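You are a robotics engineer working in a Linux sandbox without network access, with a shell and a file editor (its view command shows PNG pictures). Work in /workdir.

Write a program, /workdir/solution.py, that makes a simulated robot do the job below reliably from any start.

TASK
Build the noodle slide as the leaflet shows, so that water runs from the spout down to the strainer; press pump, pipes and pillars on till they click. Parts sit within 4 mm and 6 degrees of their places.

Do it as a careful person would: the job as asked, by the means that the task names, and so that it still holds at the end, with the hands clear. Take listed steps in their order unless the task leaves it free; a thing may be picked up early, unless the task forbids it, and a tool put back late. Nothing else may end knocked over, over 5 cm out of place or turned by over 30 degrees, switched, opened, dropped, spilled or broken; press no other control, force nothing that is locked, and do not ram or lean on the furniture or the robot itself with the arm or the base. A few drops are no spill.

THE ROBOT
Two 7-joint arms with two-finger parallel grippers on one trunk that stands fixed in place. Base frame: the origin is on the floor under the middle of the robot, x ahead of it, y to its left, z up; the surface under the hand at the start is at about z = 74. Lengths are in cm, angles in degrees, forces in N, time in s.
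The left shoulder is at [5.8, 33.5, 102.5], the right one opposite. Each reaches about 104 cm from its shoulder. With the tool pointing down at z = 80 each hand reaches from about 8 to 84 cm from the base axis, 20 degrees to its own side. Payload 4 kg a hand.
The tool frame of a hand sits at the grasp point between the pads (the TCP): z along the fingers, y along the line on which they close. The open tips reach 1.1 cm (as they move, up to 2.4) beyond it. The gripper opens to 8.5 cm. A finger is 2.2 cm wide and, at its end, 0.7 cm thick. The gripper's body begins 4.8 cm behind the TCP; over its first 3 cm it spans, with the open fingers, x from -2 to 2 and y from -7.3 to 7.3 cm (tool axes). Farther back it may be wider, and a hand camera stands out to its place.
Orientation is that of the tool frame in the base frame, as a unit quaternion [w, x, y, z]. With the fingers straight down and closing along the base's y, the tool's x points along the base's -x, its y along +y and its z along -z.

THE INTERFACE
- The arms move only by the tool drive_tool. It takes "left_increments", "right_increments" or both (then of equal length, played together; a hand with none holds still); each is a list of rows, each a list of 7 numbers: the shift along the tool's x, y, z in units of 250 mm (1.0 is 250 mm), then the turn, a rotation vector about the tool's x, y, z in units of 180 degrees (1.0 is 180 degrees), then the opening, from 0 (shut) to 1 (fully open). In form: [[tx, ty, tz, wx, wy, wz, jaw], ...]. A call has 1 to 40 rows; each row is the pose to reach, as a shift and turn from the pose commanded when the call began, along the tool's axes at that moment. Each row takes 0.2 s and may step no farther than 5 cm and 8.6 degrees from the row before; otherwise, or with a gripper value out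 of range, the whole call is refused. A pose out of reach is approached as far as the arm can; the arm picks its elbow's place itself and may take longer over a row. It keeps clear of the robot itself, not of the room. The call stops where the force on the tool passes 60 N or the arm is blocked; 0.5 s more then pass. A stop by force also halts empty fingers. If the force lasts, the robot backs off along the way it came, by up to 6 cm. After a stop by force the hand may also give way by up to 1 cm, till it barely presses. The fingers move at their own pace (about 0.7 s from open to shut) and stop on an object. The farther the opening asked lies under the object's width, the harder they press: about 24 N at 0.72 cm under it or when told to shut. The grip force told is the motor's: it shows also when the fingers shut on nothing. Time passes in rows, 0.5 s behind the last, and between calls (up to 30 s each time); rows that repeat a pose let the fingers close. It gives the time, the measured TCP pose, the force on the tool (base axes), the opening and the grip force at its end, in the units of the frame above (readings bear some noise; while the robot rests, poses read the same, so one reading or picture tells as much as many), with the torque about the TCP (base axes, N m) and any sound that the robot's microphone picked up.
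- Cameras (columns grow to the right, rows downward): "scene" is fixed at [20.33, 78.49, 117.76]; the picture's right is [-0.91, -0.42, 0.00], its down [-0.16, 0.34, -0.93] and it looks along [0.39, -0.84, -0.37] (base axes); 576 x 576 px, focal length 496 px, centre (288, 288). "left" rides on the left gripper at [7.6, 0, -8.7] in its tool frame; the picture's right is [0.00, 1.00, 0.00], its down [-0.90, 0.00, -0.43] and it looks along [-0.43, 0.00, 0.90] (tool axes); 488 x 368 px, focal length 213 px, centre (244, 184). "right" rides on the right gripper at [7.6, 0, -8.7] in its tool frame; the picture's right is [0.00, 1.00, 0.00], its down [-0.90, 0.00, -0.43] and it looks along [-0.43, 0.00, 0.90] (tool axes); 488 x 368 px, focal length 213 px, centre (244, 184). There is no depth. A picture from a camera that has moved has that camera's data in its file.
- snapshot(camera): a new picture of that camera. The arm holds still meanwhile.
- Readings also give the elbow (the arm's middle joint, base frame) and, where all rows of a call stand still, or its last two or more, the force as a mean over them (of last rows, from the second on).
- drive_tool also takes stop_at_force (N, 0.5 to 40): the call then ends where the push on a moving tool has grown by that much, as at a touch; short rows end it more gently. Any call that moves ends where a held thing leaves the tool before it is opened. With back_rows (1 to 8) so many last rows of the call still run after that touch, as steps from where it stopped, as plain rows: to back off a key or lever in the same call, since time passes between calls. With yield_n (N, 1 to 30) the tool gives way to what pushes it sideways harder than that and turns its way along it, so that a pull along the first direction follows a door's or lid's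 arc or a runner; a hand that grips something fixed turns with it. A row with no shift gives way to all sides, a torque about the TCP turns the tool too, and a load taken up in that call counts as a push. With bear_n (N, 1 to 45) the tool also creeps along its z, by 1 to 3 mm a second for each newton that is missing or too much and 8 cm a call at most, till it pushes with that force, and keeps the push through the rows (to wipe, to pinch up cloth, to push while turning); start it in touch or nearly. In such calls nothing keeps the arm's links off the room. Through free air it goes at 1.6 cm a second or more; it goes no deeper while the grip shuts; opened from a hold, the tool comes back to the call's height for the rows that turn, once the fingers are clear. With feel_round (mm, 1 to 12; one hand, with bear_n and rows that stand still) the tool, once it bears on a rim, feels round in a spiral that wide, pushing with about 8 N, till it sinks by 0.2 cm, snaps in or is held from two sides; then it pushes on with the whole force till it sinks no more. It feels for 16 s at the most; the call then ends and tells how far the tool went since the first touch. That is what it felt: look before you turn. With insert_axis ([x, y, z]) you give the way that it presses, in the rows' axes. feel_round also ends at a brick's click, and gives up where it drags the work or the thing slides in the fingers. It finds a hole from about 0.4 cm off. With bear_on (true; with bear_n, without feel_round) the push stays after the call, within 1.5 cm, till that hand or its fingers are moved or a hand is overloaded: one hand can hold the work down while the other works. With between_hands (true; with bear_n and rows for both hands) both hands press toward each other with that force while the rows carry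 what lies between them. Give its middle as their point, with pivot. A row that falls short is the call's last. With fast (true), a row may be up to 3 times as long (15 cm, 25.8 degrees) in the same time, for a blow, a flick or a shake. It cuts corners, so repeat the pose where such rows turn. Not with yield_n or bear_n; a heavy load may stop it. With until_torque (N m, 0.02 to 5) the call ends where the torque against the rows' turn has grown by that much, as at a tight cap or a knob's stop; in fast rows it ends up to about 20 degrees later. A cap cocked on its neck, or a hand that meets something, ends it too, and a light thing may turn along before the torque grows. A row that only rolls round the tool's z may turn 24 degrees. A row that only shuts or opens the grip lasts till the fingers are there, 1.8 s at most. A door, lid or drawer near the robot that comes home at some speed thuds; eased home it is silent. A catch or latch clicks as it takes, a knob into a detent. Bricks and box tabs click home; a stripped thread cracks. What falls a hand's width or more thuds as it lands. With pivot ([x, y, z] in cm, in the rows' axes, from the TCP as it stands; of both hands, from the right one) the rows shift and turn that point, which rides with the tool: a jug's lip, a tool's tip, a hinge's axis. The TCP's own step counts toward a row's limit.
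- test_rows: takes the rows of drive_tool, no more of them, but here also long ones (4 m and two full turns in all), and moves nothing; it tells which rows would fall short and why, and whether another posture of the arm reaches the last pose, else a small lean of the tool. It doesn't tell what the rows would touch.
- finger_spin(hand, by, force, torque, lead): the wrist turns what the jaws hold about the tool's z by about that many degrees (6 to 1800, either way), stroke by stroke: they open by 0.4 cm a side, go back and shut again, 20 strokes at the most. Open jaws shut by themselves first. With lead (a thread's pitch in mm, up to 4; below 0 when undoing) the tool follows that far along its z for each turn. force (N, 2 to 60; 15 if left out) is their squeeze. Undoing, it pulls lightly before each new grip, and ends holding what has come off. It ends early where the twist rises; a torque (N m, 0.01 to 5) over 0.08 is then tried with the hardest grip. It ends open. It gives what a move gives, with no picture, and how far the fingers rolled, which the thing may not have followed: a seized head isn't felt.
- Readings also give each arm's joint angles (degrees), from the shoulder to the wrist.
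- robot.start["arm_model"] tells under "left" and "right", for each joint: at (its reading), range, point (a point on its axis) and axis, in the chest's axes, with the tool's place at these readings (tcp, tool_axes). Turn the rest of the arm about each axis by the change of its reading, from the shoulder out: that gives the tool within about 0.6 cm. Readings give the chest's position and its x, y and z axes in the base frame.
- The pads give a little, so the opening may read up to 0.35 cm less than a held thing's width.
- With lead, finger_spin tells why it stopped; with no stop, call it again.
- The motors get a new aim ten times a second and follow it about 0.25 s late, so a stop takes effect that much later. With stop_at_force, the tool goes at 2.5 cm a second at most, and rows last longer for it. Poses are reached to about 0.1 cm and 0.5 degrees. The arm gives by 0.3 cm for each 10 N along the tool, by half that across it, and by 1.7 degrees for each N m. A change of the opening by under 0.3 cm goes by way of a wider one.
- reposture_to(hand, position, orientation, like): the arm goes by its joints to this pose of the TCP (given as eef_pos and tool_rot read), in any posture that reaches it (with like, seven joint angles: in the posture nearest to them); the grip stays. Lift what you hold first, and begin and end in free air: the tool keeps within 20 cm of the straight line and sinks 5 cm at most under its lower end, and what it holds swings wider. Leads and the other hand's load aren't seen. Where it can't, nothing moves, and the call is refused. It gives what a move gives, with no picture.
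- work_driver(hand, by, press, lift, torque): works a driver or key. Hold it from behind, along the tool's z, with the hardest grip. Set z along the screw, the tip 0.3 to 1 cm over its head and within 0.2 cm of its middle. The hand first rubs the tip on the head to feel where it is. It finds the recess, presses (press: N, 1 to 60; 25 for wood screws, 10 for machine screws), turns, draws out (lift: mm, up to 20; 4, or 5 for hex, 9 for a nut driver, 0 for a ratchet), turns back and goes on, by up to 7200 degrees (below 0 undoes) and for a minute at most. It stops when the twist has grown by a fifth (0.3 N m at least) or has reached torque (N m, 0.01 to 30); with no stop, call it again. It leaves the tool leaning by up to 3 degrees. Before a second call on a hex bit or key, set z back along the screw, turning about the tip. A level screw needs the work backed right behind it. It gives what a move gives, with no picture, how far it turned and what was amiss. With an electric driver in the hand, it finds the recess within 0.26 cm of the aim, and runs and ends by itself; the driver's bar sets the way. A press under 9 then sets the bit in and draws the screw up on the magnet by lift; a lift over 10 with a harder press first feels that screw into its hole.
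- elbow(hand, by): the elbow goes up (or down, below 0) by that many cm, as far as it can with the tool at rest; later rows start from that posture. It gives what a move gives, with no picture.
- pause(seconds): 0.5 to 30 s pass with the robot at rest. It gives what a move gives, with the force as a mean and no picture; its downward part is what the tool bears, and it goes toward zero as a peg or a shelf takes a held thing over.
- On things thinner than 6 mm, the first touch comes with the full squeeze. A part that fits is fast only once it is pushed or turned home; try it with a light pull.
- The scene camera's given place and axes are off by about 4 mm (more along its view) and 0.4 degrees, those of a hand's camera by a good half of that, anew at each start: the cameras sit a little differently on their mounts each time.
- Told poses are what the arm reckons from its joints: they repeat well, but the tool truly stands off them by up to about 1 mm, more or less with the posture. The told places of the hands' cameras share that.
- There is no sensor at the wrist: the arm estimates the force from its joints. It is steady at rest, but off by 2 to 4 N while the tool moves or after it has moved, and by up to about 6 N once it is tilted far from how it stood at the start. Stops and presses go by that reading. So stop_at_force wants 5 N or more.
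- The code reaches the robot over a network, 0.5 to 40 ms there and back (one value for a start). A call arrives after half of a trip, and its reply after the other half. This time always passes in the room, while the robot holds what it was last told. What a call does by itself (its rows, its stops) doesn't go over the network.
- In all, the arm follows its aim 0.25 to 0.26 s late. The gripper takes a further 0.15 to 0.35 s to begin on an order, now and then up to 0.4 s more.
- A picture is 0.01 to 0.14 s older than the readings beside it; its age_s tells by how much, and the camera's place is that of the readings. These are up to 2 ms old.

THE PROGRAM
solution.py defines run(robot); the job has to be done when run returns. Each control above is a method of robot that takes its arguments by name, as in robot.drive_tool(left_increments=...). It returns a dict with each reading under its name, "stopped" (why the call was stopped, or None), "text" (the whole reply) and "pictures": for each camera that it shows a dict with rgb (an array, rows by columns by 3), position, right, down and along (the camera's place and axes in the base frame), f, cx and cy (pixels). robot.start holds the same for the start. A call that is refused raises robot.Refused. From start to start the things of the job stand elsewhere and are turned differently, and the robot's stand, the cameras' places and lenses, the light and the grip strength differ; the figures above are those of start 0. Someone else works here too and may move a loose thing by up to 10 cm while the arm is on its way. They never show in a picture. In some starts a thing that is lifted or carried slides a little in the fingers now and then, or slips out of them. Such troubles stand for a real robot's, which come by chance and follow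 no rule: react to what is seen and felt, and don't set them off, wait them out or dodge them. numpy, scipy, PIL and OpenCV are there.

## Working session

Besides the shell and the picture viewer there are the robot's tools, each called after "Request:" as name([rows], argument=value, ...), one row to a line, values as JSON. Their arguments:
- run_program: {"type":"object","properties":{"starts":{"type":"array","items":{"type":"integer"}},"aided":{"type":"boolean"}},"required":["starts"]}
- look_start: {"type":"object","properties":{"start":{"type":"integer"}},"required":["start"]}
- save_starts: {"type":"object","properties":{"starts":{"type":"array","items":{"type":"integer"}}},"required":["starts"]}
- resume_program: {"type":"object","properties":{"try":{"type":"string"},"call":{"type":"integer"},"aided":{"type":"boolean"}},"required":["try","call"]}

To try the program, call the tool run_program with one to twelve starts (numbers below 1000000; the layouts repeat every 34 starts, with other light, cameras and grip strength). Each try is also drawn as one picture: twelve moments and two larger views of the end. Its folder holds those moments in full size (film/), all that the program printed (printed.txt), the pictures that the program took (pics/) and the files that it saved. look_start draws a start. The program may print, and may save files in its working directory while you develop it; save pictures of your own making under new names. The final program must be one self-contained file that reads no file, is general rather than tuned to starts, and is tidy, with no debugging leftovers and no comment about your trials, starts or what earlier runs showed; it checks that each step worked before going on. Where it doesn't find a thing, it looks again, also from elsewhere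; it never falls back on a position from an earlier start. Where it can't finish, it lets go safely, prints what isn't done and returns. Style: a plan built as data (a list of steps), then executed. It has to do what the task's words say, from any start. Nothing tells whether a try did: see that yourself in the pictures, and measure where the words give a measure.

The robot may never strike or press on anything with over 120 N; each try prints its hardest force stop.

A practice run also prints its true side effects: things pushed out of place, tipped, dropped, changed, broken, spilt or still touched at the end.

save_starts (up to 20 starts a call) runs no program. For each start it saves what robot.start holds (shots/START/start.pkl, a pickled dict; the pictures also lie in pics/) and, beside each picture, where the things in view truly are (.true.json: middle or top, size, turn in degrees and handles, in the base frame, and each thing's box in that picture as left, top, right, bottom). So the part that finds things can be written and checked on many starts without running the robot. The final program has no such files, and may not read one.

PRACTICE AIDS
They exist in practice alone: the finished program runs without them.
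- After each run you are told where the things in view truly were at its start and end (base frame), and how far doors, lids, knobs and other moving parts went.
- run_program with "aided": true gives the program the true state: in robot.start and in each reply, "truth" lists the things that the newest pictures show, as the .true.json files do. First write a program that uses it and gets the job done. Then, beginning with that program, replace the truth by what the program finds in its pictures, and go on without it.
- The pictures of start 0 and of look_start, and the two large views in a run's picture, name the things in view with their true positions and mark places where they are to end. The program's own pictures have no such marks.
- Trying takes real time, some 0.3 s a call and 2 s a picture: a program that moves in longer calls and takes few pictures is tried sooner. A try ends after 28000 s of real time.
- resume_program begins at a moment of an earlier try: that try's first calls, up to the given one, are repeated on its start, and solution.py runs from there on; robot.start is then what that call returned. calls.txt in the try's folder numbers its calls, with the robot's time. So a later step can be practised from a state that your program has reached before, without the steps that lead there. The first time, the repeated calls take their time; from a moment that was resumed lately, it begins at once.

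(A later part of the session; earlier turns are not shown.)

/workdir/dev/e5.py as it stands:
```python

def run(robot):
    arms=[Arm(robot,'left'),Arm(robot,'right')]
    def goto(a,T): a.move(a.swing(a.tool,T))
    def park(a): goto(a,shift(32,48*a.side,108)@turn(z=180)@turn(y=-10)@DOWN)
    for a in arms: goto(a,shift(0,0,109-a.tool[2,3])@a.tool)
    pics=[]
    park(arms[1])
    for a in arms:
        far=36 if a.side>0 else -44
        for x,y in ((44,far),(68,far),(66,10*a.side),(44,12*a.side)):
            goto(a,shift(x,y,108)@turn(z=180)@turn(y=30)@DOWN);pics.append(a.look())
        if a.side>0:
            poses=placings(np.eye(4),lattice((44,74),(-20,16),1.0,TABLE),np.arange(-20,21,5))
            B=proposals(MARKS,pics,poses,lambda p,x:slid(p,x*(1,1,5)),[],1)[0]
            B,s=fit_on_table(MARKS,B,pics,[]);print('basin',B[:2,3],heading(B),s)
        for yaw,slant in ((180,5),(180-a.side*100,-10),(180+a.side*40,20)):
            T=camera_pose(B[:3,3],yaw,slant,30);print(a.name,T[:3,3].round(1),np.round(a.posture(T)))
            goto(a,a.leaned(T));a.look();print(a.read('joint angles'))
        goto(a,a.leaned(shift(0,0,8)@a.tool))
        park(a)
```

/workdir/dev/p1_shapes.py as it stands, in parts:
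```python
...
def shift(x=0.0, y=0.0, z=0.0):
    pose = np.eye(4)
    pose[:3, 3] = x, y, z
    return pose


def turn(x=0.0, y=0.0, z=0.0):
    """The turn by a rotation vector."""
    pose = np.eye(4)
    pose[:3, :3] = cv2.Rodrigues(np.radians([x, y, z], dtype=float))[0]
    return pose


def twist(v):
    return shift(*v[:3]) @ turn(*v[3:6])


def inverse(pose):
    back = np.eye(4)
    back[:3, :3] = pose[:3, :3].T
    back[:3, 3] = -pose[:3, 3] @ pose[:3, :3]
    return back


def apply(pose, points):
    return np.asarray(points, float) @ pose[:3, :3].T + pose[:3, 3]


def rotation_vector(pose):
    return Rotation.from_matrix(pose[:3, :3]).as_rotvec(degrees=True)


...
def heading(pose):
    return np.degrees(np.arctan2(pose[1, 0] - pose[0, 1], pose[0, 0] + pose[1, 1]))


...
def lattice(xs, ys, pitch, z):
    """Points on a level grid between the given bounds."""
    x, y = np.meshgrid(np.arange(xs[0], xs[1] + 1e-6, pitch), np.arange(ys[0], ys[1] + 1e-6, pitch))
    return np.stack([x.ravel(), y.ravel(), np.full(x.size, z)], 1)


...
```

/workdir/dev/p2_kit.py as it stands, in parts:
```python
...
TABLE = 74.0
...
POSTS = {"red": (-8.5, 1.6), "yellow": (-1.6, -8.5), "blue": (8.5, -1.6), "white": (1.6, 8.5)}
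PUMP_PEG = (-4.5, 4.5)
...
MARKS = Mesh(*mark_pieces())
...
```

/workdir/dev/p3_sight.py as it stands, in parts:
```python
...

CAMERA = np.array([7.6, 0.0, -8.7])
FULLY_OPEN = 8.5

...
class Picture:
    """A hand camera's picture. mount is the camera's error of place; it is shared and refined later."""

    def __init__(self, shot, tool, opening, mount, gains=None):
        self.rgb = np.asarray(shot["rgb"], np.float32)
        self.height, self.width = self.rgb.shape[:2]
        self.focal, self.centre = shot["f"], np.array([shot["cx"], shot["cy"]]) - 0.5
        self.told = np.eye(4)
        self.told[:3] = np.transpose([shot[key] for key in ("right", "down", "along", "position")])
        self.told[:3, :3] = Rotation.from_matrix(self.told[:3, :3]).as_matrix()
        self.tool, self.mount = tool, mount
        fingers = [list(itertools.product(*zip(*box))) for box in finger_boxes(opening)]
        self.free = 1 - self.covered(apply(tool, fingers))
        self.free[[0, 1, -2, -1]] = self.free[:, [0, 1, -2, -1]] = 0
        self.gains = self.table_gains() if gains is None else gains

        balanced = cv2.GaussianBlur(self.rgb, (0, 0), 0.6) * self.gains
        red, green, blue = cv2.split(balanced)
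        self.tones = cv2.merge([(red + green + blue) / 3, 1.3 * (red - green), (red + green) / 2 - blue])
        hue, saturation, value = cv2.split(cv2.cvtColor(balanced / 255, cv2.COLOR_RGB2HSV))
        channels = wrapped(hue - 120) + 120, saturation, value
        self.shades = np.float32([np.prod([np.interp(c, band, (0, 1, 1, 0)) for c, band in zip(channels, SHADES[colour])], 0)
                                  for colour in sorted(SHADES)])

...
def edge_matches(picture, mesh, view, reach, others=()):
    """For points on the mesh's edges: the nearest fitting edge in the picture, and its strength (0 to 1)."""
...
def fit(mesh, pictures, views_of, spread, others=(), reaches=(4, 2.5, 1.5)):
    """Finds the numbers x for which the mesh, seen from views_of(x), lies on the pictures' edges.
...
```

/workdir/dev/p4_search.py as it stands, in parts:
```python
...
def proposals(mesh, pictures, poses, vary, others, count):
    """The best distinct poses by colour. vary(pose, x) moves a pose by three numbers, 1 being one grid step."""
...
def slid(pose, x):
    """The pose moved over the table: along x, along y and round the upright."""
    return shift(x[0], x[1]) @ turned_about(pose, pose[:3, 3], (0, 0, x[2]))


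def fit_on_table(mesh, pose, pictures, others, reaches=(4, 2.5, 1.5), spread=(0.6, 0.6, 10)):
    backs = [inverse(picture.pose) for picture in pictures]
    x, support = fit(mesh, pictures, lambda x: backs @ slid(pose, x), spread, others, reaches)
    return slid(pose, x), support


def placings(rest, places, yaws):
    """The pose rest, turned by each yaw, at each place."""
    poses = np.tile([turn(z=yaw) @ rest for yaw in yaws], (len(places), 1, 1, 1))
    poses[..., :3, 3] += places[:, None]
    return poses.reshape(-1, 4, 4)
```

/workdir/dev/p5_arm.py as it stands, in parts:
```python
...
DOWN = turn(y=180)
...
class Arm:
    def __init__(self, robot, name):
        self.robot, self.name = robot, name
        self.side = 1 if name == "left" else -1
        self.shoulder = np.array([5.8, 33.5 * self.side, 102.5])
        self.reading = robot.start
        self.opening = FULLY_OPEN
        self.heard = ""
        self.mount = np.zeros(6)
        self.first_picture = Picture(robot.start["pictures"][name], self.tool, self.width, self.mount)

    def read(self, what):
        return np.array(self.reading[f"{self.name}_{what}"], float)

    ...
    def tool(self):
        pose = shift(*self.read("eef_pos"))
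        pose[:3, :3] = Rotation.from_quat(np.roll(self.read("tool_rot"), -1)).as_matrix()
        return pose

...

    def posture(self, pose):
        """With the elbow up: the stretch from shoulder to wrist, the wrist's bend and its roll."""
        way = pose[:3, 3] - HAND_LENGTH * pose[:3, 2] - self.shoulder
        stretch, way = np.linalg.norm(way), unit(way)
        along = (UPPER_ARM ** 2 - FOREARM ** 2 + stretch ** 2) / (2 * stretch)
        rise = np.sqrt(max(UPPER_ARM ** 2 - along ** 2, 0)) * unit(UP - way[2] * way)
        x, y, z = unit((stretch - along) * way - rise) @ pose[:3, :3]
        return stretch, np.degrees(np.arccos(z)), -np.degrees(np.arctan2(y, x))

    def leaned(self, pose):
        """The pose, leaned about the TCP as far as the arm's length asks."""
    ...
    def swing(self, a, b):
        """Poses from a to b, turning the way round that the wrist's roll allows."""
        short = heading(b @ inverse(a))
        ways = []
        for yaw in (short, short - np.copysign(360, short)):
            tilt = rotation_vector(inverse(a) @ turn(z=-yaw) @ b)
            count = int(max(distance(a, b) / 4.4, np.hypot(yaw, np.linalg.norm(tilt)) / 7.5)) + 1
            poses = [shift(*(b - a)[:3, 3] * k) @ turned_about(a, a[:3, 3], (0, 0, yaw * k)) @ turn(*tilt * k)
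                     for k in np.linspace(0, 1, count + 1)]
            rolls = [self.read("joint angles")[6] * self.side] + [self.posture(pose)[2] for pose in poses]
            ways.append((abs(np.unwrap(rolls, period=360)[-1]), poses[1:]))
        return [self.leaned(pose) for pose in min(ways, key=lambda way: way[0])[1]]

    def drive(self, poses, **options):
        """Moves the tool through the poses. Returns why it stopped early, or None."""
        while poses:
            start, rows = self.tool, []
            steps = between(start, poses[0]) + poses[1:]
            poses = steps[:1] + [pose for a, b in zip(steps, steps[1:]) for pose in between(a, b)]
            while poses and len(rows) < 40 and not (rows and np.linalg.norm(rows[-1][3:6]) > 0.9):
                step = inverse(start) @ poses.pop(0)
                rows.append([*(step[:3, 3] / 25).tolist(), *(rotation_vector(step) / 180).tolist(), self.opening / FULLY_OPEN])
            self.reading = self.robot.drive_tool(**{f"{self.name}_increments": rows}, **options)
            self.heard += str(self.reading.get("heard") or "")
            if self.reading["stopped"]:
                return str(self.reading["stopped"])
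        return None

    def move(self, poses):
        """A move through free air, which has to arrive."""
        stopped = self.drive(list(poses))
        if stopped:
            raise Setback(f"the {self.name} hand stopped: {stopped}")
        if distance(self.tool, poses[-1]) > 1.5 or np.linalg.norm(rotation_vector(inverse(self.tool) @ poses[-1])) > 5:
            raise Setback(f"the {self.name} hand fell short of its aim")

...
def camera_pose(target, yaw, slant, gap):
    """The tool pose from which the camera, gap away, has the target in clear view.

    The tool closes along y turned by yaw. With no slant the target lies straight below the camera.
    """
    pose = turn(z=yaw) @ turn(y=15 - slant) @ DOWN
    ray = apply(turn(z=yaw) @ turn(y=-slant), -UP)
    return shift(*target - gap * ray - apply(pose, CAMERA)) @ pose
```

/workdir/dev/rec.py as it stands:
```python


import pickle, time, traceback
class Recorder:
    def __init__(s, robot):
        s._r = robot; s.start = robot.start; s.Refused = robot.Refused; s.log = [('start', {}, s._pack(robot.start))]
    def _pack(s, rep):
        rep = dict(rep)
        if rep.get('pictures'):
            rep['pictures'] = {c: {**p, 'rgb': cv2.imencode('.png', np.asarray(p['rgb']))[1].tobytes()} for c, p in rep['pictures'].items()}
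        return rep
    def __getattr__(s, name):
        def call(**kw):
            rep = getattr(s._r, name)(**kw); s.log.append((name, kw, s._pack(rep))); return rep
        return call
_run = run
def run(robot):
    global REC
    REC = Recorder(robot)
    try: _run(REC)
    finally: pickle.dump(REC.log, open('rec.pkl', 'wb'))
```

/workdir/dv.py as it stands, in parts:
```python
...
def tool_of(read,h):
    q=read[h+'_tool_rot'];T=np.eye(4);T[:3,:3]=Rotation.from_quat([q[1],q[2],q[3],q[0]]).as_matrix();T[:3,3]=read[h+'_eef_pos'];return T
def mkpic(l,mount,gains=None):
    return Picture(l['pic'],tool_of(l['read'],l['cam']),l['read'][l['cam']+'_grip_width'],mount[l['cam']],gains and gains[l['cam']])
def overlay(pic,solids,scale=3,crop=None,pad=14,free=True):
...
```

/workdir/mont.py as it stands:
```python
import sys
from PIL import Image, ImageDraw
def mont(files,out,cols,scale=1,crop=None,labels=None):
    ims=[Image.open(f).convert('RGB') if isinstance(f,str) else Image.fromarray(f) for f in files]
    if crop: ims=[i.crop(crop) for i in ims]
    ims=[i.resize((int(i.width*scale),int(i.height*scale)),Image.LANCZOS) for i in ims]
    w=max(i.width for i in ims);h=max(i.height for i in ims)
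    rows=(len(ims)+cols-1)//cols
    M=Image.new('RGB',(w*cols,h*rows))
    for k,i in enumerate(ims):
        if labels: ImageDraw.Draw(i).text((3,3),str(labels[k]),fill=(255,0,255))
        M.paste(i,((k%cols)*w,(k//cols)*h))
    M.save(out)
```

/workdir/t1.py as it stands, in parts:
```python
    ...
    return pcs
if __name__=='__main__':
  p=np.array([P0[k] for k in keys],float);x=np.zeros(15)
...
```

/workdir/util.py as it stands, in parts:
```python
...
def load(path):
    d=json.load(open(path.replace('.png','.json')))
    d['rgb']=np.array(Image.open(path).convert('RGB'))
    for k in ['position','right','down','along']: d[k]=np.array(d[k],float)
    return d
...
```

```bash
cd /workdir; python - <<'E'
from dv import *
E=[]
def told(p):
    T=np.eye(4);T[:3]=np.transpose([p[k] for k in ("right","down","along","position")]);return T
for i in range(20):
    s=pickle.load(open(f'shots/{i}/start.pkl','rb'))
    for h in('left','right'): E.append(inverse(tool_of(s,h))@told(s['pictures'][h]))
print(np.mean(E,0).round(4),np.std(E,0).round(4).max())
M=np.mean(E,0)
L=pickle.load(open('runs/007_start0/log.pkl','rb'))
d=[inverse(tool_of(l['read'],l['cam']))@told(l['pic'])@inverse(M) for l in L]
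print(np.abs([np.r_[x[:3,3],rotation_vector(x)] for x in d]).max(0).round(3),np.abs([np.r_[x[:3,3],rotation_vector(x)] for x in d]).mean(0).round(3))
R=pickle.load(open('runs/008_start2/rec.pkl','rb'))
print(R[-1][2].keys(), R[-1][2]['text'][:600]); print(R[-2][2]['text'][:900])
for n,kw,r in R[1:-1]: print({k:len(v) for k,v in kw.items()},r['t'],r['left_joint angles'],r['right_joint angles'])
E
rm -rf runs/008_*
```

```text
[[ 5.0000e-04 -9.0250e-01 -4.3080e-01  7.5678e+00]
 [ 1.0000e+00  5.0000e-04  2.0000e-04 -2.6000e-03]
 [ 0.0000e+00 -4.3080e-01  9.0250e-01 -8.6911e+00]
 [ 0.0000e+00  0.0000e+00  0.0000e+00  1.0000e+00]] 0.0642
[0.068 0.052 0.098 0.146 0.192 0.167] [0.026 0.013 0.055 0.065 0.099 0.054]
dict_keys(['stopped', 'text', 'taken', 'truth', 'pictures']) taken
t: 24.6
left_eef_pos: [43.99, 36.02, 108.03]
left_tool_rot: [-0.001, 0.965, 0.0, 0.261]
left_force: [-1.7, 1.1, -2.2]
left_wrist_torque: [-0.03, -0.31, -0.23]
left_grip_width: 8.52
left_grip_force: 0.2
left_joint angles: [-31.0, -10.4, -18.5, 116.6, -13.2, 44.2, 19.0]
left_elbow: [-1.02, 29.5, 143.79]
right_eef_pos: [31.96, -47.99, 108.07]
right_tool_rot: [0.0, 0.996, -0.003, -0.086]
right_force: [-1.9, 0.5, -0.3]
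right_wrist_torque: [0.01, -0.31, -0.14]
right_grip_width: 8.52
right_grip_force: 0.0
right_joint angles: [-24.5, 5.2, 1.6, 95.5, 4.2, 88.3, 25.3]
right_elbow: [9.17, -35.1, 144.41]
left joints allow a turn about the tool's z of: [170.0, -250.0]
chest position: [0.0, -0.01, 102.47]
chest axes: [[1.0, 0.0, 0.0], [0.0, 1.0, 0.0], [0.0, 0.0, 1.0]]
{'left_increments': 2} 1.1 [1.0, 31.5, -40.9, 63.0, 20.0, 92.0, 143.4] [-38.2, 39.4, -67.6, 83.0, 36.2, 81.6, 150.1]
{'right_increments': 23} 6.2 [1.1, 31.6, -40.9, 62.8, 20.0, 92.1, 143.3] [-18.0, 24.4, -26.1, 78.5, 10.7, 79.2, 2.8]
{'right_increments': 23} 11.3 [1.1, 31.6, -40.9, 62.8, 20.0, 92.1, 143.3] [4.3, 21.5, 8.7, 72.9, -3.1, 86.0, -153.9]
{'right_increments': 3} 12.4 [1.1, 31.6, -40.9, 62.8, 20.0, 92.1, 143.3] [7.1, 21.5, 13.4, 71.8, -5.0, 87.3, -174.5]
{'right_increments': 23} 17.6 [1.1, 31.6, -40.9, 62.8, 20.0, 92.1, 143.3] [-23.4, 6.7, 2.0, 93.6, 1.6, 89.0, 11.0]
{'right_increments': 2} 18.5 [1.1, 31.6, -40.9, 62.8, 20.0, 92.1, 143.3] [-24.5, 5.0, 1.6, 95.6, 4.1, 88.2, 25.5]
{'left_increments': 23} 23.6 [-28.2, -6.4, -15.1, 112.2, -17.9, 50.6, 35.7] [-24.5, 5.2, 1.6, 95.5, 4.2, 88.3, 25.3]
{'left_increments': 2} 24.6 [-31.0, -10.4, -18.5, 116.6, -13.2, 44.2, 19.0] [-24.5, 5.2, 1.6, 95.5, 4.2, 88.3, 25.3]
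```

```bash
cd /workdir; python - <<'E'
s=open('dev/p3_sight.py').read()
s=s.replace("CAMERA = np.array([7.6, 0.0, -8.7])\n","CAMERA = shift(7.57, 0, -8.69) @ turn(y=-25.52) @ turn(z=90)\n")
s=s.replace("def __init__(self, shot, tool, opening, mount, gains=None):","def __init__(self, shot, opening, mount, gains=None):")
s=s.replace("self.tool, self.mount = tool, mount","self.tool, self.mount = self.told @ inverse(CAMERA), mount").replace("apply(tool, fingers)","apply(self.tool, fingers)")
open('dev/p3_sight.py','w').write(s)
s=open('dev/p5_arm.py').read()
s=s.replace('''        self.reading = robot.start
        self.opening''','''        self.note(robot.start)
        self.opening''')
a=s.index("        self.first_picture =");b=s.index("    def posture")
s=s[:a]+'''        self.gains = Picture(robot.start["pictures"][name], self.width, self.mount).gains

    def note(self, reply):
        position, quaternion, width, joints, force = (np.array(reply[f"{self.name}_{what}"], float) for what in
                                                      ("eef_pos", "tool_rot", "grip_width", "joint angles", "force"))
        self.tool = shift(*position)
        self.tool[:3, :3] = Rotation.from_quat(np.roll(quaternion, -1)).as_matrix()
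        self.width, self.roll, self.force = float(np.clip(width, 0, FULLY_OPEN)), joints[6] * self.side, force

    def look(self):
        picture = Picture(self.robot.snapshot(camera=self.name)["pictures"][self.name], self.width, self.mount, self.gains)
        self.tool = picture.tool
        return picture

'''+s[b:]
s=s.replace('[self.read("joint angles")[6] * self.side]','[self.roll]').replace("ways.append((abs(np.unwrap(rolls, period=360)[-1]), poses[1:]))","ways.append((max(abs(np.unwrap(rolls, period=360)[-1]), 150) + 0.15 * abs(yaw), poses[1:]))")
s=s.replace('''            self.reading = self.robot.drive_tool(**{f"{self.name}_increments": rows}, **options)
            self.heard += str(self.reading.get("heard") or "")
            if self.reading["stopped"]:
                return str(self.reading["stopped"])''','''            reply = self.robot.drive_tool(**{f"{self.name}_increments": rows}, **options)
            self.note(reply)
            self.heard += str(reply.get("heard") or "")
            if reply["stopped"]:
                return str(reply["stopped"])''')
s=s.replace("apply(pose, CAMERA)","(pose @ CAMERA)[:3, 3]")
open('dev/p5_arm.py','w').write(s)
s=open('dev/e5.py').read()
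s=s.replace("print(a.name,T[:3,3].round(1),np.round(a.posture(T)))","pass").replace(";print(a.read('joint angles'))","")
open('dev/e5.py','w').write(s)
s=open('dv.py').read()
s=s.replace("Picture(l['pic'],tool_of(l['read'],l['cam']),","Picture(l['pic'],")
s+='''
def unpack(rep):
    rep=dict(rep)
    if rep.get('pictures'): rep['pictures']={c:{**p,'rgb':cv2.imdecode(np.frombuffer(p['rgb'],np.uint8),1)} for c,p in rep['pictures'].items()}
    return rep
def load(run):
    return [(n,kw,unpack(r)) for n,kw,r in pickle.load(open(f'/workdir/runs/{run}/rec.pkl','rb'))]
def run_pictures(run,mount=None):
    L=load(run);s=L[0][2];mount=mount or {h:np.zeros(6) for h in('left','right')}
    w={h:s[h+'_grip_width'] for h in mount};g={h:Picture(s['pictures'][h],w[h],mount[h]).gains for h in mount};out=[]
    for k,(n,kw,r) in enumerate(L):
        for h in mount: w[h]=r.get(h+'_grip_width',w[h])
        if n=='snapshot':
            h=kw['camera'];p=Picture(r['pictures'][h],min(w[h],8.5),mount[h],g[h]);p.hand=h;p.call=k;p.truth=r.get('truth');out.append(p)
    return out,mount
'''
open('dv.py','w').write(s)
E
cat dev/p1_shapes.py dev/p2_kit.py dev/p3_sight.py dev/p4_search.py dev/p5_arm.py dev/e5.py dev/rec.py > solution.py; python -c "
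from dv import *
print(CAMERA.round(4))"
```

```text
[[ 0.     -0.9024 -0.4308  7.57  ]
 [ 1.      0.      0.      0.    ]
 [ 0.     -0.4308  0.9024 -8.69  ]
 [ 0.      0.      0.      1.    ]]
```

Request:
run_program(starts=[15], aided=true)

```text
start 15: the program ran to its end; ended at 60 s after 37 calls; force stops 0; side effects: none; picture: runs/009_start15/film.png
truly, at the start (base frame, cm): green chute middle [56.0, 35.4, 76.4], turned -86.0 degrees; green chute middle [63.2, 34.3, 76.4], turned 89.0 degrees; green chute middle [73.1, 28.1, 76.4], turned -80.0 degrees; green chute middle [86.1, 36.9, 76.4], turned 67.0 degrees; blue filter sleeve middle [64.6, -23.5, 75.4], turned 136.0 degrees; water spout middle [48.6, 31.5, 75.6], turned 84.0 degrees; noodle strainer middle [47.1, -10.1, 76.0], turned 4.0 degrees; red relish pot middle [68.1, -45.9, 76.0], turned 161.0 degrees; red relish pot middle [86.6, -40.0, 76.0], turned -32.0 degrees; red pillar middle [56.2, -24.0, 82.4], turned 155.0 degrees; yellow pillar middle [50.1, -22.0, 80.4], turned -157.0 degrees; blue pillar middle [68.6, -38.2, 78.4], turned -105.0 degrees; white pillar middle [75.4, -24.9, 76.4], turned -17.0 degrees; little white pump middle [55.9, -33.1, 76.4], turned 94.0 degrees; long green pipe middle [65.9, -31.5, 79.9], turned -69.0 degrees; short brown pipe middle [77.3, -35.1, 78.3], turned 72.0 degrees
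truly, at the end (base frame, cm): green chute middle [56.0, 35.4, 76.4], turned -86.0 degrees; green chute middle [63.2, 34.3, 76.4], turned 89.0 degrees; green chute middle [73.1, 28.1, 76.4], turned -80.0 degrees; green chute middle [86.1, 36.9, 76.4], turned 67.0 degrees; blue filter sleeve middle [64.6, -23.5, 75.4], turned 136.0 degrees; water spout middle [48.6, 31.5, 75.6], turned 84.0 degrees; noodle strainer middle [47.1, -10.1, 76.0], turned 4.0 degrees; red relish pot middle [68.1, -45.9, 76.0], turned 161.0 degrees; red relish pot middle [86.6, -40.0, 76.0], turned -32.0 degrees; red pillar middle [56.2, -24.0, 82.4], turned 155.0 degrees; yellow pillar middle [50.1, -22.0, 80.4], turned -157.0 degrees; blue pillar middle [68.6, -38.2, 78.4], turned -105.0 degrees; white pillar middle [75.4, -24.9, 76.4], turned -17.0 degrees; little white pump middle [55.9, -33.1, 76.4], turned 94.0 degrees; long green pipe middle [65.9, -31.5, 79.9], turned -69.0 degrees; short brown pipe middle [77.3, -35.1, 78.3], turned 72.0 degrees
basin [66.67818984  1.94099547] -0.009693763713694653 0.5895409007831562
```

```bash
cd /workdir; python - <<'E'
from dv import *
P,m=run_pictures('009_start15')
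mont([p.rgb.astype(np.uint8) for p in P],'v/a.png',4,.8)
E
```

```text
(no output)
```

View /workdir/v/a.png

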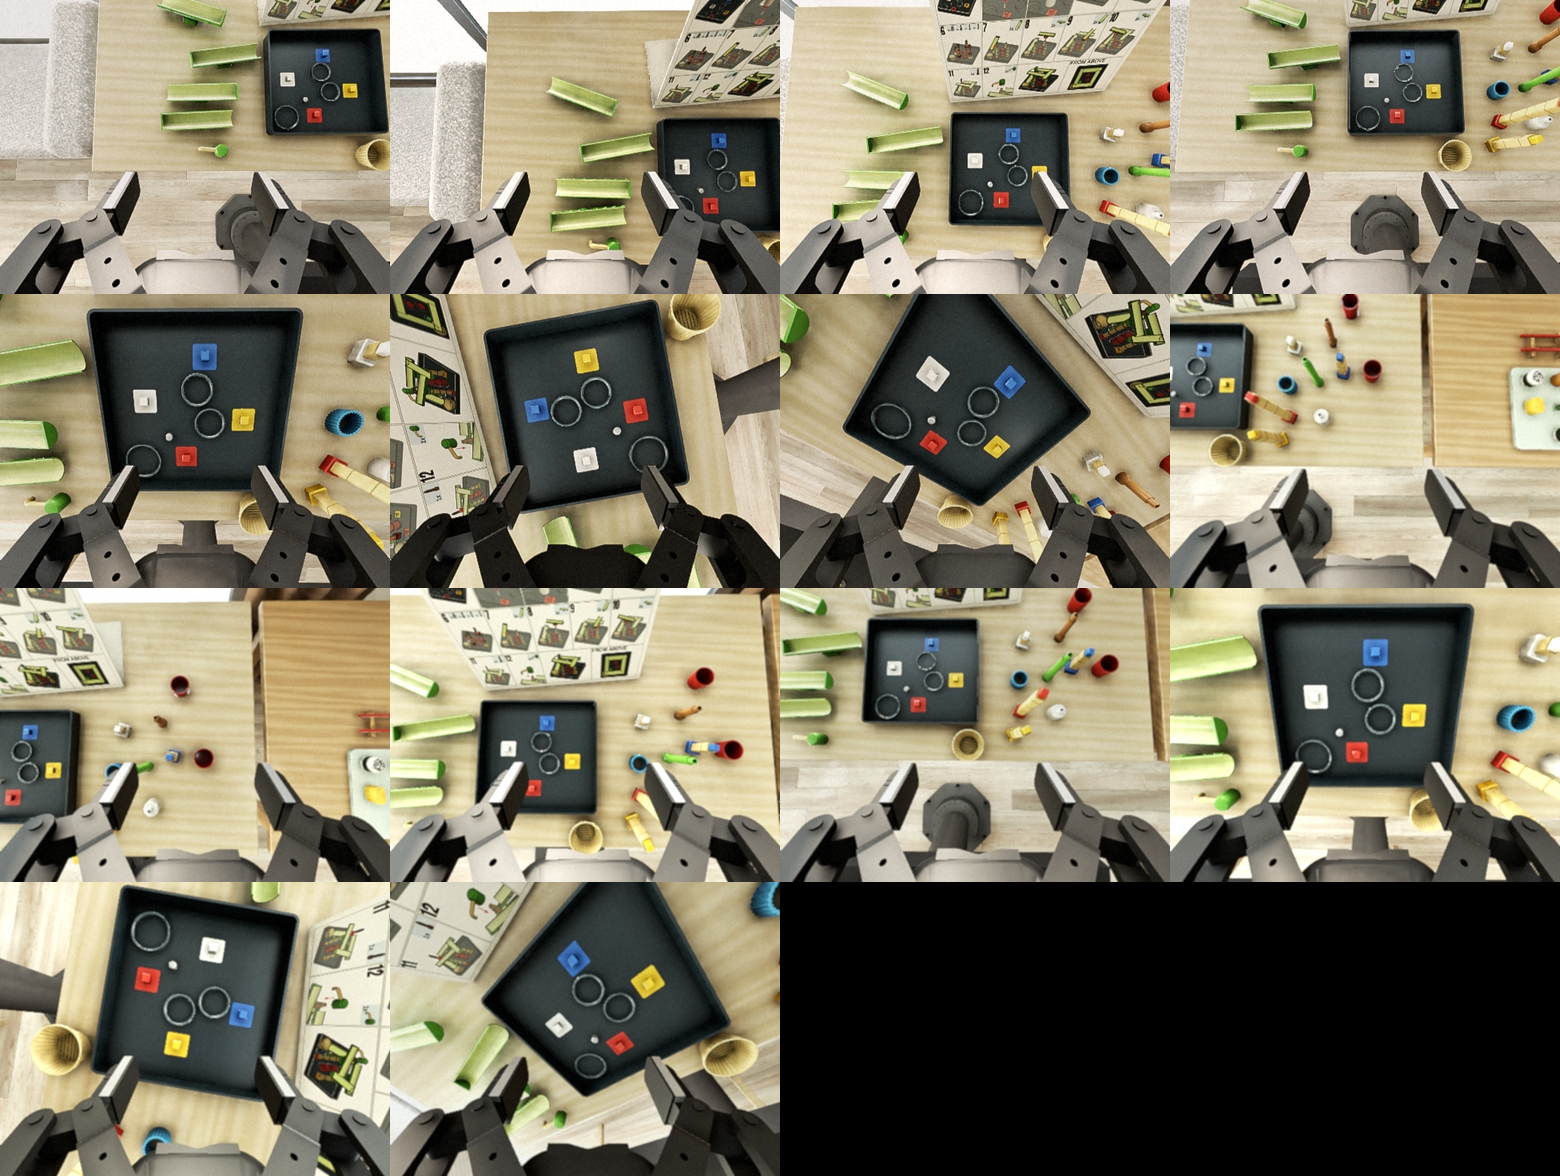

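```bash
cd /workdir; cat > dev/e5.py <<'E'

def run(robot):
    arms=[Arm(robot,'left'),Arm(robot,'right')]
    def goto(a,T): a.move(a.swing(a.tool,T))
    def park(a): goto(a,shift(36,52*a.side,108)@turn(z=180+25*a.side)@DOWN)
    pics=[Picture(robot.start['pictures'][a.name],a.width,a.mount) for a in arms]
    poses=placings(np.eye(4),lattice((44,74),(-20,16),1.0,TABLE),np.arange(-20,21,5))
    B=proposals(MARKS,pics,poses,lambda p,x:slid(p,x*(1,1,5)),[],1)[0]
    B,s=fit_on_table(MARKS,B,pics,[])
    for a in arms: goto(a,shift(0,0,109-a.tool[2,3])@a.tool)
    park(arms[1])
    for a in arms:
        far=30 if a.side>0 else -40
        for x,y in ((-8,far),(15,far),(12,8*a.side),(-8,16*a.side)):
            goto(a,a.leaned(shift(B[0,3]+x,B[1,3]+y,108)@turn(z=180)@turn(y=25)@DOWN));pics.append(a.look())
        for yaw,slant in ((180,5),(180-a.side*100,-10),(180+a.side*40,20)):
            goto(a,a.leaned(camera_pose(B[:3,3],yaw,slant,30)));a.look()
        goto(a,a.leaned(shift(0,0,8)@a.tool))
        if a.side>0: park(a)
E
cat dev/p1_shapes.py dev/p2_kit.py dev/p3_sight.py dev/p4_search.py dev/p5_arm.py dev/e5.py dev/rec.py > solution.py
```

```text
(no output)
```

Request:
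run_program(starts=[2,4,7,9,12,16,18], aided=true)

```text
start 2: the program ran to its end; ended at 57 s after 36 calls; force stops 0; side effects: none; picture: runs/010_start2/film.png
truly, at the start (base frame, cm): green chute middle [37.2, 39.9, 76.4], turned 118.0 degrees; green chute middle [48.6, 30.4, 76.4], turned 90.0 degrees; green chute middle [55.7, 40.8, 76.4], turned 87.0 degrees; green chute middle [64.0, 28.6, 76.4], turned 91.0 degrees; blue filter sleeve middle [38.3, -46.6, 75.4], turned -27.0 degrees; water spout middle [30.0, 13.8, 75.6], turned -137.0 degrees; noodle strainer middle [56.3, -40.3, 76.0], turned -175.0 degrees; red relish pot middle [40.4, -25.5, 76.0], turned 28.0 degrees; red relish pot middle [37.4, -35.0, 76.0], turned -84.0 degrees; red pillar middle [73.3, -17.9, 82.4], turned -4.0 degrees; yellow pillar middle [54.5, -24.1, 80.4], turned -17.0 degrees; blue pillar middle [67.2, -33.7, 78.4], turned -129.0 degrees; white pillar middle [81.1, -24.0, 76.4], turned -61.0 degrees; little white pump middle [33.1, -21.7, 76.4], turned -26.0 degrees; long green pipe middle [50.4, -30.1, 79.9], turned -101.0 degrees; short brown pipe middle [62.7, -19.3, 78.3], turned 86.0 degrees
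truly, at the end (base frame, cm): green chute middle [37.2, 39.9, 76.4], turned 118.0 degrees; green chute middle [48.6, 30.4, 76.4], turned 90.0 degrees; green chute middle [55.7, 40.8, 76.4], turned 87.0 degrees; green chute middle [64.0, 28.6, 76.4], turned 91.0 degrees; blue filter sleeve middle [38.3, -46.6, 75.4], turned -27.0 degrees; water spout middle [30.0, 13.8, 75.6], turned -137.0 degrees; noodle strainer middle [56.3, -40.3, 76.0], turned -175.0 degrees; red relish pot middle [40.4, -25.5, 76.0], turned 28.0 degrees; red relish pot middle [37.4, -35.0, 76.0], turned -84.0 degrees; red pillar middle [73.3, -17.9, 82.4], turned -4.0 degrees; yellow pillar middle [54.5, -24.1, 80.4], turned -17.0 degrees; blue pillar middle [67.2, -33.7, 78.4], turned -129.0 degrees; white pillar middle [81.1, -24.0, 76.4], turned -61.0 degrees; little white pump middle [33.1, -21.7, 76.4], turned -26.0 degrees; long green pipe middle [50.4, -30.1, 79.9], turned -101.0 degrees; short brown pipe middle [62.7, -19.3, 78.3], turned 86.0 degrees

start 4: the program ran to its end; ended at 53 s after 35 calls; force stops 0; side effects: none; picture: runs/010_start4/film.png
truly, at the start (base frame, cm): green chute middle [51.7, 22.8, 76.4], turned -85.0 degrees; green chute middle [58.6, 25.4, 76.4], turned 90.0 degrees; green chute middle [65.9, 27.9, 76.4], turned 89.0 degrees; green chute middle [81.6, 20.9, 76.4], turned -10.0 degrees; blue filter sleeve middle [43.1, -40.7, 75.4], turned -161.0 degrees; water spout middle [44.6, 18.1, 75.6], turned 103.0 degrees; noodle strainer middle [50.9, -25.3, 76.0], turned -67.0 degrees; red relish pot middle [83.3, -37.5, 76.0], turned 7.0 degrees; red relish pot middle [52.1, -51.6, 76.0], turned 138.0 degrees; red pillar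 middle [65.6, -31.1, 82.4], turned -70.0 degrees; yellow pillar middle [66.8, -24.3, 80.4], turned -160.0 degrees; blue pillar middle [67.6, -47.7, 78.4], turned -33.0 degrees; white pillar middle [53.1, -38.2, 76.4], turned 162.0 degrees; little white pump middle [73.1, -31.4, 76.4], turned -160.0 degrees; long green pipe middle [69.0, -39.8, 79.9], turned -85.0 degrees; short brown pipe middle [63.6, -39.5, 78.3], turned 118.0 degrees
truly, at the end (base frame, cm): green chute middle [51.7, 22.8, 76.4], turned -85.0 degrees; green chute middle [58.6, 25.4, 76.4], turned 90.0 degrees; green chute middle [65.9, 27.9, 76.4], turned 89.0 degrees; green chute middle [81.6, 20.9, 76.4], turned -10.0 degrees; blue filter sleeve middle [43.1, -40.7, 75.4], turned -161.0 degrees; water spout middle [44.6, 18.1, 75.6], turned 103.0 degrees; noodle strainer middle [50.9, -25.3, 76.0], turned -67.0 degrees; red relish pot middle [83.3, -37.5, 76.0], turned 7.0 degrees; red relish pot middle [52.1, -51.6, 76.0], turned 138.0 degrees; red pillar middle [65.6, -31.1, 82.4], turned -70.0 degrees; yellow pillar middle [66.8, -24.3, 80.4], turned -160.0 degrees; blue pillar middle [67.6, -47.7, 78.4], turned -33.0 degrees; white pillar middle [53.1, -38.2, 76.4], turned 162.0 degrees; little white pump middle [73.1, -31.4, 76.4], turned -160.0 degrees; long green pipe middle [69.0, -39.8, 79.9], turned -85.0 degrees; short brown pipe middle [63.6, -39.5, 78.3], turned 118.0 degrees

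start 7: the program ran to its end; ended at 52 s after 35 calls; force stops 0; side effects: none; picture: runs/010_start7/film.png
truly, at the start (base frame, cm): green chute middle [41.9, 1.0, 76.4], turned -99.0 degrees; green chute middle [53.5, 18.9, 76.4], turned 83.0 degrees; green chute middle [62.1, 20.1, 76.4], turned -93.0 degrees; green chute middle [70.9, 20.1, 76.4], turned 77.0 degrees; blue filter sleeve middle [69.1, -38.6, 75.4], turned -51.0 degrees; water spout middle [45.0, 28.4, 75.6], turned 68.0 degrees; noodle strainer middle [48.3, -54.6, 76.0], turned 11.0 degrees; red relish pot middle [76.5, -40.1, 76.0], turned -6.0 degrees; red relish pot middle [44.3, -27.5, 76.0], turned 169.0 degrees; red pillar middle [86.3, -42.6, 82.4], turned -33.0 degrees; yellow pillar middle [46.1, -34.6, 80.4], turned 99.0 degrees; blue pillar middle [80.9, -23.4, 78.4], turned -72.0 degrees; white pillar middle [58.1, -33.1, 76.4], turned 117.0 degrees; little white pump middle [41.4, -41.8, 76.4], turned -97.0 degrees; long green pipe middle [60.9, -47.0, 79.9], turned -93.0 degrees; short brown pipe middle [74.0, -52.4, 78.3], turned 153.0 degrees
truly, at the end (base frame, cm): green chute middle [41.9, 1.0, 76.4], turned -99.0 degrees; green chute middle [53.5, 18.9, 76.4], turned 83.0 degrees; green chute middle [62.1, 20.1, 76.4], turned -93.0 degrees; green chute middle [70.9, 20.1, 76.4], turned 77.0 degrees; blue filter sleeve middle [69.1, -38.6, 75.4], turned -51.0 degrees; water spout middle [45.0, 28.4, 75.6], turned 68.0 degrees; noodle strainer middle [48.3, -54.6, 76.0], turned 11.0 degrees; red relish pot middle [76.5, -40.1, 76.0], turned -6.0 degrees; red relish pot middle [44.3, -27.5, 76.0], turned 169.0 degrees; red pillar middle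 [86.3, -42.6, 82.4], turned -33.0 degrees; yellow pillar middle [46.1, -34.6, 80.4], turned 99.0 degrees; blue pillar middle [80.9, -23.4, 78.4], turned -72.0 degrees; white pillar middle [58.1, -33.1, 76.4], turned 117.0 degrees; little white pump middle [41.4, -41.8, 76.4], turned -97.0 degrees; short brown pipe middle [74.0, -52.4, 78.3], turned 153.0 degrees; noodle slide basin middle [61.5, -8.0, 75.8], turned -90.0 degrees

start 9: the program ran to its end; ended at 59 s after 36 calls; force stops 0; side effects: none; picture: runs/010_start9/film.png
truly, at the start (base frame, cm): green chute middle [43.7, 35.1, 76.4], turned 77.0 degrees; green chute middle [53.0, 35.5, 76.4], turned 93.0 degrees; green chute middle [61.5, 38.0, 76.4], turned -86.0 degrees; green chute middle [81.8, 40.2, 76.4], turned -10.0 degrees; blue filter sleeve middle [41.8, -40.0, 75.4], turned -136.0 degrees; water spout middle [36.8, 10.5, 75.6], turned 98.0 degrees; noodle strainer middle [51.5, -19.1, 76.0], turned -4.0 degrees; red relish pot middle [36.5, -4.7, 76.0], turned -17.0 degrees; red relish pot middle [62.1, -14.0, 76.0], turned -106.0 degrees; red pillar middle [75.0, -25.2, 82.4], turned 92.0 degrees; yellow pillar middle [52.0, -27.8, 80.4], turned -26.0 degrees; blue pillar middle [72.2, -15.5, 78.4], turned -26.0 degrees; white pillar middle [79.5, -17.3, 76.4], turned 61.0 degrees; little white pump middle [41.9, -30.8, 76.4], turned -104.0 degrees; long green pipe middle [60.9, -21.5, 79.9], turned -123.0 degrees; short brown pipe middle [62.5, -31.5, 78.3], turned 124.0 degrees
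truly, at the end (base frame, cm): green chute middle [43.7, 35.1, 76.4], turned 77.0 degrees; green chute middle [53.0, 35.5, 76.4], turned 93.0 degrees; green chute middle [61.5, 38.0, 76.4], turned -86.0 degrees; green chute middle [81.8, 40.2, 76.4], turned -10.0 degrees; blue filter sleeve middle [41.8, -40.0, 75.4], turned -136.0 degrees; water spout middle [36.8, 10.5, 75.6], turned 98.0 degrees; noodle strainer middle [51.5, -19.1, 76.0], turned -4.0 degrees; red relish pot middle [36.5, -4.7, 76.0], turned -17.0 degrees; red relish pot middle [62.1, -14.0, 76.0], turned -106.0 degrees; red pillar middle [75.0, -25.2, 82.4], turned 92.0 degrees; yellow pillar middle [52.0, -27.8, 80.4], turned -26.0 degrees; blue pillar middle [72.2, -15.5, 78.4], turned -26.0 degrees; white pillar middle [79.5, -17.3, 76.4], turned 61.0 degrees; little white pump middle [41.9, -30.8, 76.4], turned -104.0 degrees; long green pipe middle [60.9, -21.5, 79.9], turned -123.0 degrees; short brown pipe middle [62.5, -31.5, 78.3], turned 124.0 degrees

start 12: the program ran to its end; ended at 52 s after 35 calls; force stops 0; side effects: none; picture: runs/010_start12/film.png
truly, at the start (base frame, cm): green chute middle [34.1, 30.8, 76.4], turned 100.0 degrees; green chute middle [46.3, 18.6, 76.4], turned 90.0 degrees; green chute middle [58.0, 24.4, 76.4], turned -57.0 degrees; green chute middle [75.3, 23.0, 76.4], turned 137.0 degrees; blue filter sleeve middle [38.1, -55.0, 75.4], turned -65.0 degrees; water spout middle [36.5, 15.3, 75.6], turned -126.0 degrees; noodle strainer middle [52.5, -32.6, 76.0], turned -121.0 degrees; red relish pot middle [70.3, -47.1, 76.0], turned 108.0 degrees; red relish pot middle [32.5, -17.7, 76.0], turned 173.0 degrees;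 red pillar middle [40.4, -46.2, 82.4], turned 115.0 degrees; yellow pillar middle [63.1, -33.4, 80.4], turned -163.0 degrees; blue pillar middle [80.8, -40.5, 78.4], turned 154.0 degrees; white pillar middle [67.3, -39.7, 76.4], turned -173.0 degrees; little white pump middle [33.7, -31.5, 76.4], turned -93.0 degrees; long green pipe middle [55.4, -47.0, 79.9], turned -53.0 degrees; short brown pipe middle [68.3, -27.6, 78.3], turned 16.0 degrees
truly, at the end (base frame, cm): green chute middle [34.1, 30.8, 76.4], turned 100.0 degrees; green chute middle [46.3, 18.6, 76.4], turned 90.0 degrees; green chute middle [58.0, 24.4, 76.4], turned -57.0 degrees; green chute middle [75.3, 23.0, 76.4], turned 137.0 degrees; blue filter sleeve middle [38.1, -55.0, 75.4], turned -65.0 degrees; water spout middle [36.5, 15.3, 75.6], turned -126.0 degrees; noodle strainer middle [52.5, -32.6, 76.0], turned -121.0 degrees; red relish pot middle [70.3, -47.1, 76.0], turned 108.0 degrees; red relish pot middle [32.5, -17.7, 76.0], turned 173.0 degrees; red pillar middle [40.4, -46.2, 82.4], turned 115.0 degrees; yellow pillar middle [63.1, -33.4, 80.4], turned -163.0 degrees; blue pillar middle [80.8, -40.5, 78.4], turned 154.0 degrees; white pillar middle [67.3, -39.7, 76.4], turned -173.0 degrees; little white pump middle [33.7, -31.5, 76.4], turned -93.0 degrees; long green pipe middle [55.4, -47.0, 79.9], turned -53.0 degrees; short brown pipe middle [68.3, -27.6, 78.3], turned 16.0 degrees

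start 16: the program ran to its end; ended at 57 s after 36 calls; force stops 0; side effects: none; picture: runs/010_start16/film.png
truly, at the start (base frame, cm): green chute middle [50.8, 25.3, 76.4], turned -80.0 degrees; green chute middle [58.6, 24.8, 76.4], turned 90.0 degrees; green chute middle [66.1, 28.2, 76.4], turned -90.0 degrees; green chute middle [79.5, 35.7, 76.4], turned 23.0 degrees; blue filter sleeve middle [85.2, -39.9, 75.4], turned -36.0 degrees; water spout middle [42.0, 21.6, 75.6], turned 100.0 degrees; noodle strainer middle [50.1, -27.8, 76.0], turned -70.0 degrees; red relish pot middle [64.9, -31.2, 76.0], turned -4.0 degrees; red relish pot middle [43.3, -39.8, 76.0], turned -125.0 degrees; red pillar middle [42.7, -47.2, 82.4], turned -72.0 degrees; yellow pillar middle [78.0, -23.3, 80.4], turned -84.0 degrees; blue pillar middle [50.6, -39.3, 78.4], turned -66.0 degrees; white pillar middle [43.0, 7.8, 76.4], turned 14.0 degrees; little white pump middle [42.0, -14.1, 76.4], turned -9.0 degrees; long green pipe middle [67.7, -42.3, 79.9], turned -79.0 degrees; short brown pipe middle [58.3, -40.4, 78.3], turned 167.0 degrees
truly, at the end (base frame, cm): green chute middle [50.8, 25.3, 76.4], turned -80.0 degrees; green chute middle [58.6, 24.8, 76.4], turned 90.0 degrees; green chute middle [66.1, 28.2, 76.4], turned -90.0 degrees; green chute middle [79.5, 35.7, 76.4], turned 23.0 degrees; blue filter sleeve middle [85.2, -39.9, 75.4], turned -36.0 degrees; water spout middle [42.0, 21.6, 75.6], turned 100.0 degrees; noodle strainer middle [50.1, -27.8, 76.0], turned -70.0 degrees; red relish pot middle [64.9, -31.2, 76.0], turned -4.0 degrees; red relish pot middle [43.3, -39.8, 76.0], turned -125.0 degrees; red pillar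 middle [42.7, -47.2, 82.4], turned -72.0 degrees; yellow pillar middle [78.0, -23.3, 80.4], turned -84.0 degrees; blue pillar middle [50.6, -39.3, 78.4], turned -66.0 degrees; white pillar middle [43.0, 7.8, 76.4], turned 14.0 degrees; little white pump middle [42.0, -14.1, 76.4], turned -9.0 degrees; long green pipe middle [67.7, -42.3, 79.9], turned -79.0 degrees; short brown pipe middle [58.3, -40.4, 78.3], turned 167.0 degrees

start 18: the program ran to its end; ended at 55 s after 35 calls; force stops 0; side effects: none; picture: runs/010_start18/film.png
truly, at the start (base frame, cm): green chute middle [48.0, 13.7, 76.4], turned -86.0 degrees; green chute middle [57.7, 14.2, 76.4], turned 96.0 degrees; green chute middle [40.5, 17.4, 76.4], turned -88.0 degrees; green chute middle [75.2, 15.9, 76.4], turned 18.0 degrees; blue filter sleeve middle [43.9, -45.2, 75.4], turned -92.0 degrees; water spout middle [42.7, -8.1, 75.6], turned 103.0 degrees; noodle strainer middle [55.9, -42.2, 76.0], turned 39.0 degrees; red relish pot middle [71.4, -59.1, 76.0], turned 21.0 degrees; red relish pot middle [46.9, -53.0, 76.0], turned -133.0 degrees; red pillar middle [59.7, -54.9, 82.4], turned 76.0 degrees; yellow pillar middle [89.6, -38.0, 80.4], turned -29.0 degrees; blue pillar middle [77.9, -44.6, 78.4], turned 99.0 degrees; white pillar middle [67.2, -41.5, 76.4], turned 52.0 degrees; little white pump middle [45.1, -33.8, 76.4], turned -112.0 degrees; long green pipe middle [69.7, -51.1, 79.9], turned -80.0 degrees; short brown pipe middle [53.5, -60.9, 78.3], turned -151.0 degrees
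truly, at the end (base frame, cm): green chute middle [48.0, 13.7, 76.4], turned -86.0 degrees; green chute middle [57.7, 14.2, 76.4], turned 96.0 degrees; green chute middle [40.5, 17.4, 76.4], turned -88.0 degrees; green chute middle [75.2, 15.9, 76.4], turned 18.0 degrees; blue filter sleeve middle [43.9, -45.2, 75.4], turned -92.0 degrees; water spout middle [42.7, -8.1, 75.6], turned 103.0 degrees; noodle strainer middle [55.9, -42.2, 76.0], turned 39.0 degrees; red relish pot middle [71.4, -59.1, 76.0], turned 21.0 degrees; red relish pot middle [46.9, -53.0, 76.0], turned -133.0 degrees; red pillar middle [59.7, -54.9, 82.4], turned 76.0 degrees; yellow pillar middle [89.6, -38.0, 80.4], turned -29.0 degrees; blue pillar middle [77.9, -44.6, 78.4], turned 99.0 degrees; white pillar middle [67.2, -41.5, 76.4], turned 52.0 degrees; little white pump middle [45.1, -33.8, 76.4], turned -112.0 degrees; long green pipe middle [69.7, -51.1, 79.9], turned -80.0 degrees; short brown pipe middle [53.5, -60.9, 78.3], turned -151.0 degrees
```

```bash
cd /workdir; cat > t7.py <<'E'
from dv import *
from scipy.optimize import least_squares
RUNS=['009_start15']+[f'010_start{i}' for i in (2,4,7,9,12,16,18)]
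def basin_of(P):
    poses=placings(np.eye(4),lattice((44,74),(-20,16),1.0,TABLE),np.arange(-20,21,5))
    B=proposals(MARKS,P,poses,lambda p,x:slid(p,x*(1,1,5)),[],1)[0]
    return fit_on_table(MARKS,B,P,[])[0]
def calib(P,m,B):
    def views(x): return [inverse(p.told@twist(x[:6] if p.hand=='left' else x[6:12]))@slid(B,x[12:]) for p in P]
    x,s=fit(MARKS,P,views,([.2]*3+[.3]*3)*2+[.5,.5,1],(),(5,3,2,1.5))
    m['left'][:]=x[:6];m['right'][:]=x[6:12]
    return slid(B,x[12:]),s
if __name__=='__main__':
  for r in RUNS:
    P,m=run_pictures(r);B=basin_of(P);B,s=calib(P,m,B)
    print(r,B[:2,3].round(2),round(heading(B),2),round(s,2),m['left'].round(2),m['right'].round(2))
    M=[edge_matches(p,MARKS,inverse(p.pose)@B,1.5) for p in P]
    def res(z):
        out=[]
        T=slid(B,z[12:15])@shift(z=z[19])
        for p,(pts,n,f,s) in zip(P,M):
            k=0 if p.hand=='left' else 1
            c=np.array(list(POSTS.values())+[PUMP_PEG]);c=c[np.linalg.norm(pts[:,None,:2]-c,axis=2).argmin(1)]
            q=pts.copy();pl=np.abs(pts[:,:2]-c).max(1)>1.5;q[pl,:2]=c[pl]+(q[pl,:2]-c[pl])*(1+z[20]/1.93)
            X=apply(inverse(p.told@twist(p.mount+z[6*k:6*k+6]))@T,q);u=X[:,:2]/X[:,2:]
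            u=u*(1+z[15+k]/100+z[17+k]/100*(u*u).sum(1,keepdims=True))
            out.append((np.sum((u*p.focal+p.centre)*n,1)-f)*np.sqrt(s)*pl)
        return np.concatenate(out+[z*.3])
    o=least_squares(res,np.zeros(21),loss='cauchy',f_scale=.3)
    print('    f%',o.x[15:17].round(2),'k1%',o.x[17:19].round(2),'dz',o.x[19].round(2),'dplate',o.x[20].round(3),'B',(B[:2,3]+o.x[12:14]).round(2),'cost',np.sum(np.log1p((res(o.x*0)/.3)**2)).round(),np.sum(np.log1p((o.fun/.3)**2)).round(),'dzc',o.x[[2,8]].round(2))
E
python t7.py
```

```text
009_start15 [66.49  1.97] -0.17 0.64 [ 0.08 -0.1  -0.61 -0.26 -0.36  0.16] [-0.09 -0.13 -0.19  0.04 -0.08  0.06]
    f% [0.13 0.97] k1% [-0.15  0.38] dz 0.01 dplate 0.036 B [66.51  1.98] cost 1196.0 887.0 dzc [-0.11 -0.37]
010_start2 [51.47  1.94] -0.12 0.7 [ 0.12 -0.1  -0.16 -0.1  -0.13  0.2 ] [ 0.1   0.01  0.2  -0.07  0.28  0.39]
    f% [0.18 0.86] k1% [-0.   0.3] dz 0.02 dplate 0.002 B [51.47  1.93] cost 669.0 621.0 dzc [-0.07 -0.26]
010_start4 [61.44 -2.96] 0.0 0.68 [ 0.01 -0.07  0.09  0.05 -0.    0.11] [ 0.22 -0.11  0.08 -0.05  0.07 -0.07]
    f% [-0.1   0.32] k1% [-0.41 -0.37] dz 0.15 dplate 0.024 B [61.45 -2.97] cost 782.0 505.0 dzc [-0.08 -0.22]
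010_start7 [61.58 -8.05] 0.04 0.67 [ 0.16  0.2  -0.02  0.08  0.06 -0.02] [-0.08 -0.37  0.43 -0.15  0.04 -0.16]
    f% [-0.28 -0.52] k1% [0.32 0.51] dz 0.03 dplate 0.004 B [61.59 -8.07] cost 634.0 560.0 dzc [0.04 0.11]
010_start9 [56.48  7.02] 0.01 0.61 [ 0.05 -0.17  0.5  -0.16 -0.04 -0.07] [-0.07 -0.1   0.01  0.05  0.07 -0.1 ]
    f% [ 0.1 -0. ] k1% [-0.31 -0.15] dz 0.32 dplate 0.052 B [56.5  7. ] cost 1356.0 625.0 dzc [-0.3  -0.35]
010_start12 [51.42 -8.03] -0.04 0.68 [ 0.04  0.06 -0.25 -0.04 -0.14  0.18] [ 0.14  0.05 -0.61  0.16  0.06  0.02]
    f% [ 0.52 -0.12] k1% [0.29 0.36] dz 0.1 dplate 0.025 B [51.43 -8.03] cost 834.0 570.0 dzc [-0.29 -0.1 ]
010_start16 [61.48 -3.09] -0.05 0.61 [ 0.07 -0.05 -0.16 -0.22  0.05 -0.  ] [ 0.25 -0.16 -0.37 -0.02 -0.04  0.1 ]
    f% [0.09 0.56] k1% [0.11 0.08] dz -0.13 dplate 0.044 B [61.45 -3.09] cost 1258.0 829.0 dzc [ 0.02 -0.11]
010_start18 [ 61.52 -13.01] 0.07 0.65 [-0.16 -0.04 -0.26 -0.32 -0.11 -0.07] [ 0.21 -0.15  0.41 -0.33 -0.14 -0.41]
    f% [-0.09  1.26] k1% [0.08 0.08] dz 0.25 dplate 0.006 B [ 61.52 -13.01] cost 1098.0 837.0 dzc [-0.18 -0.53]
```

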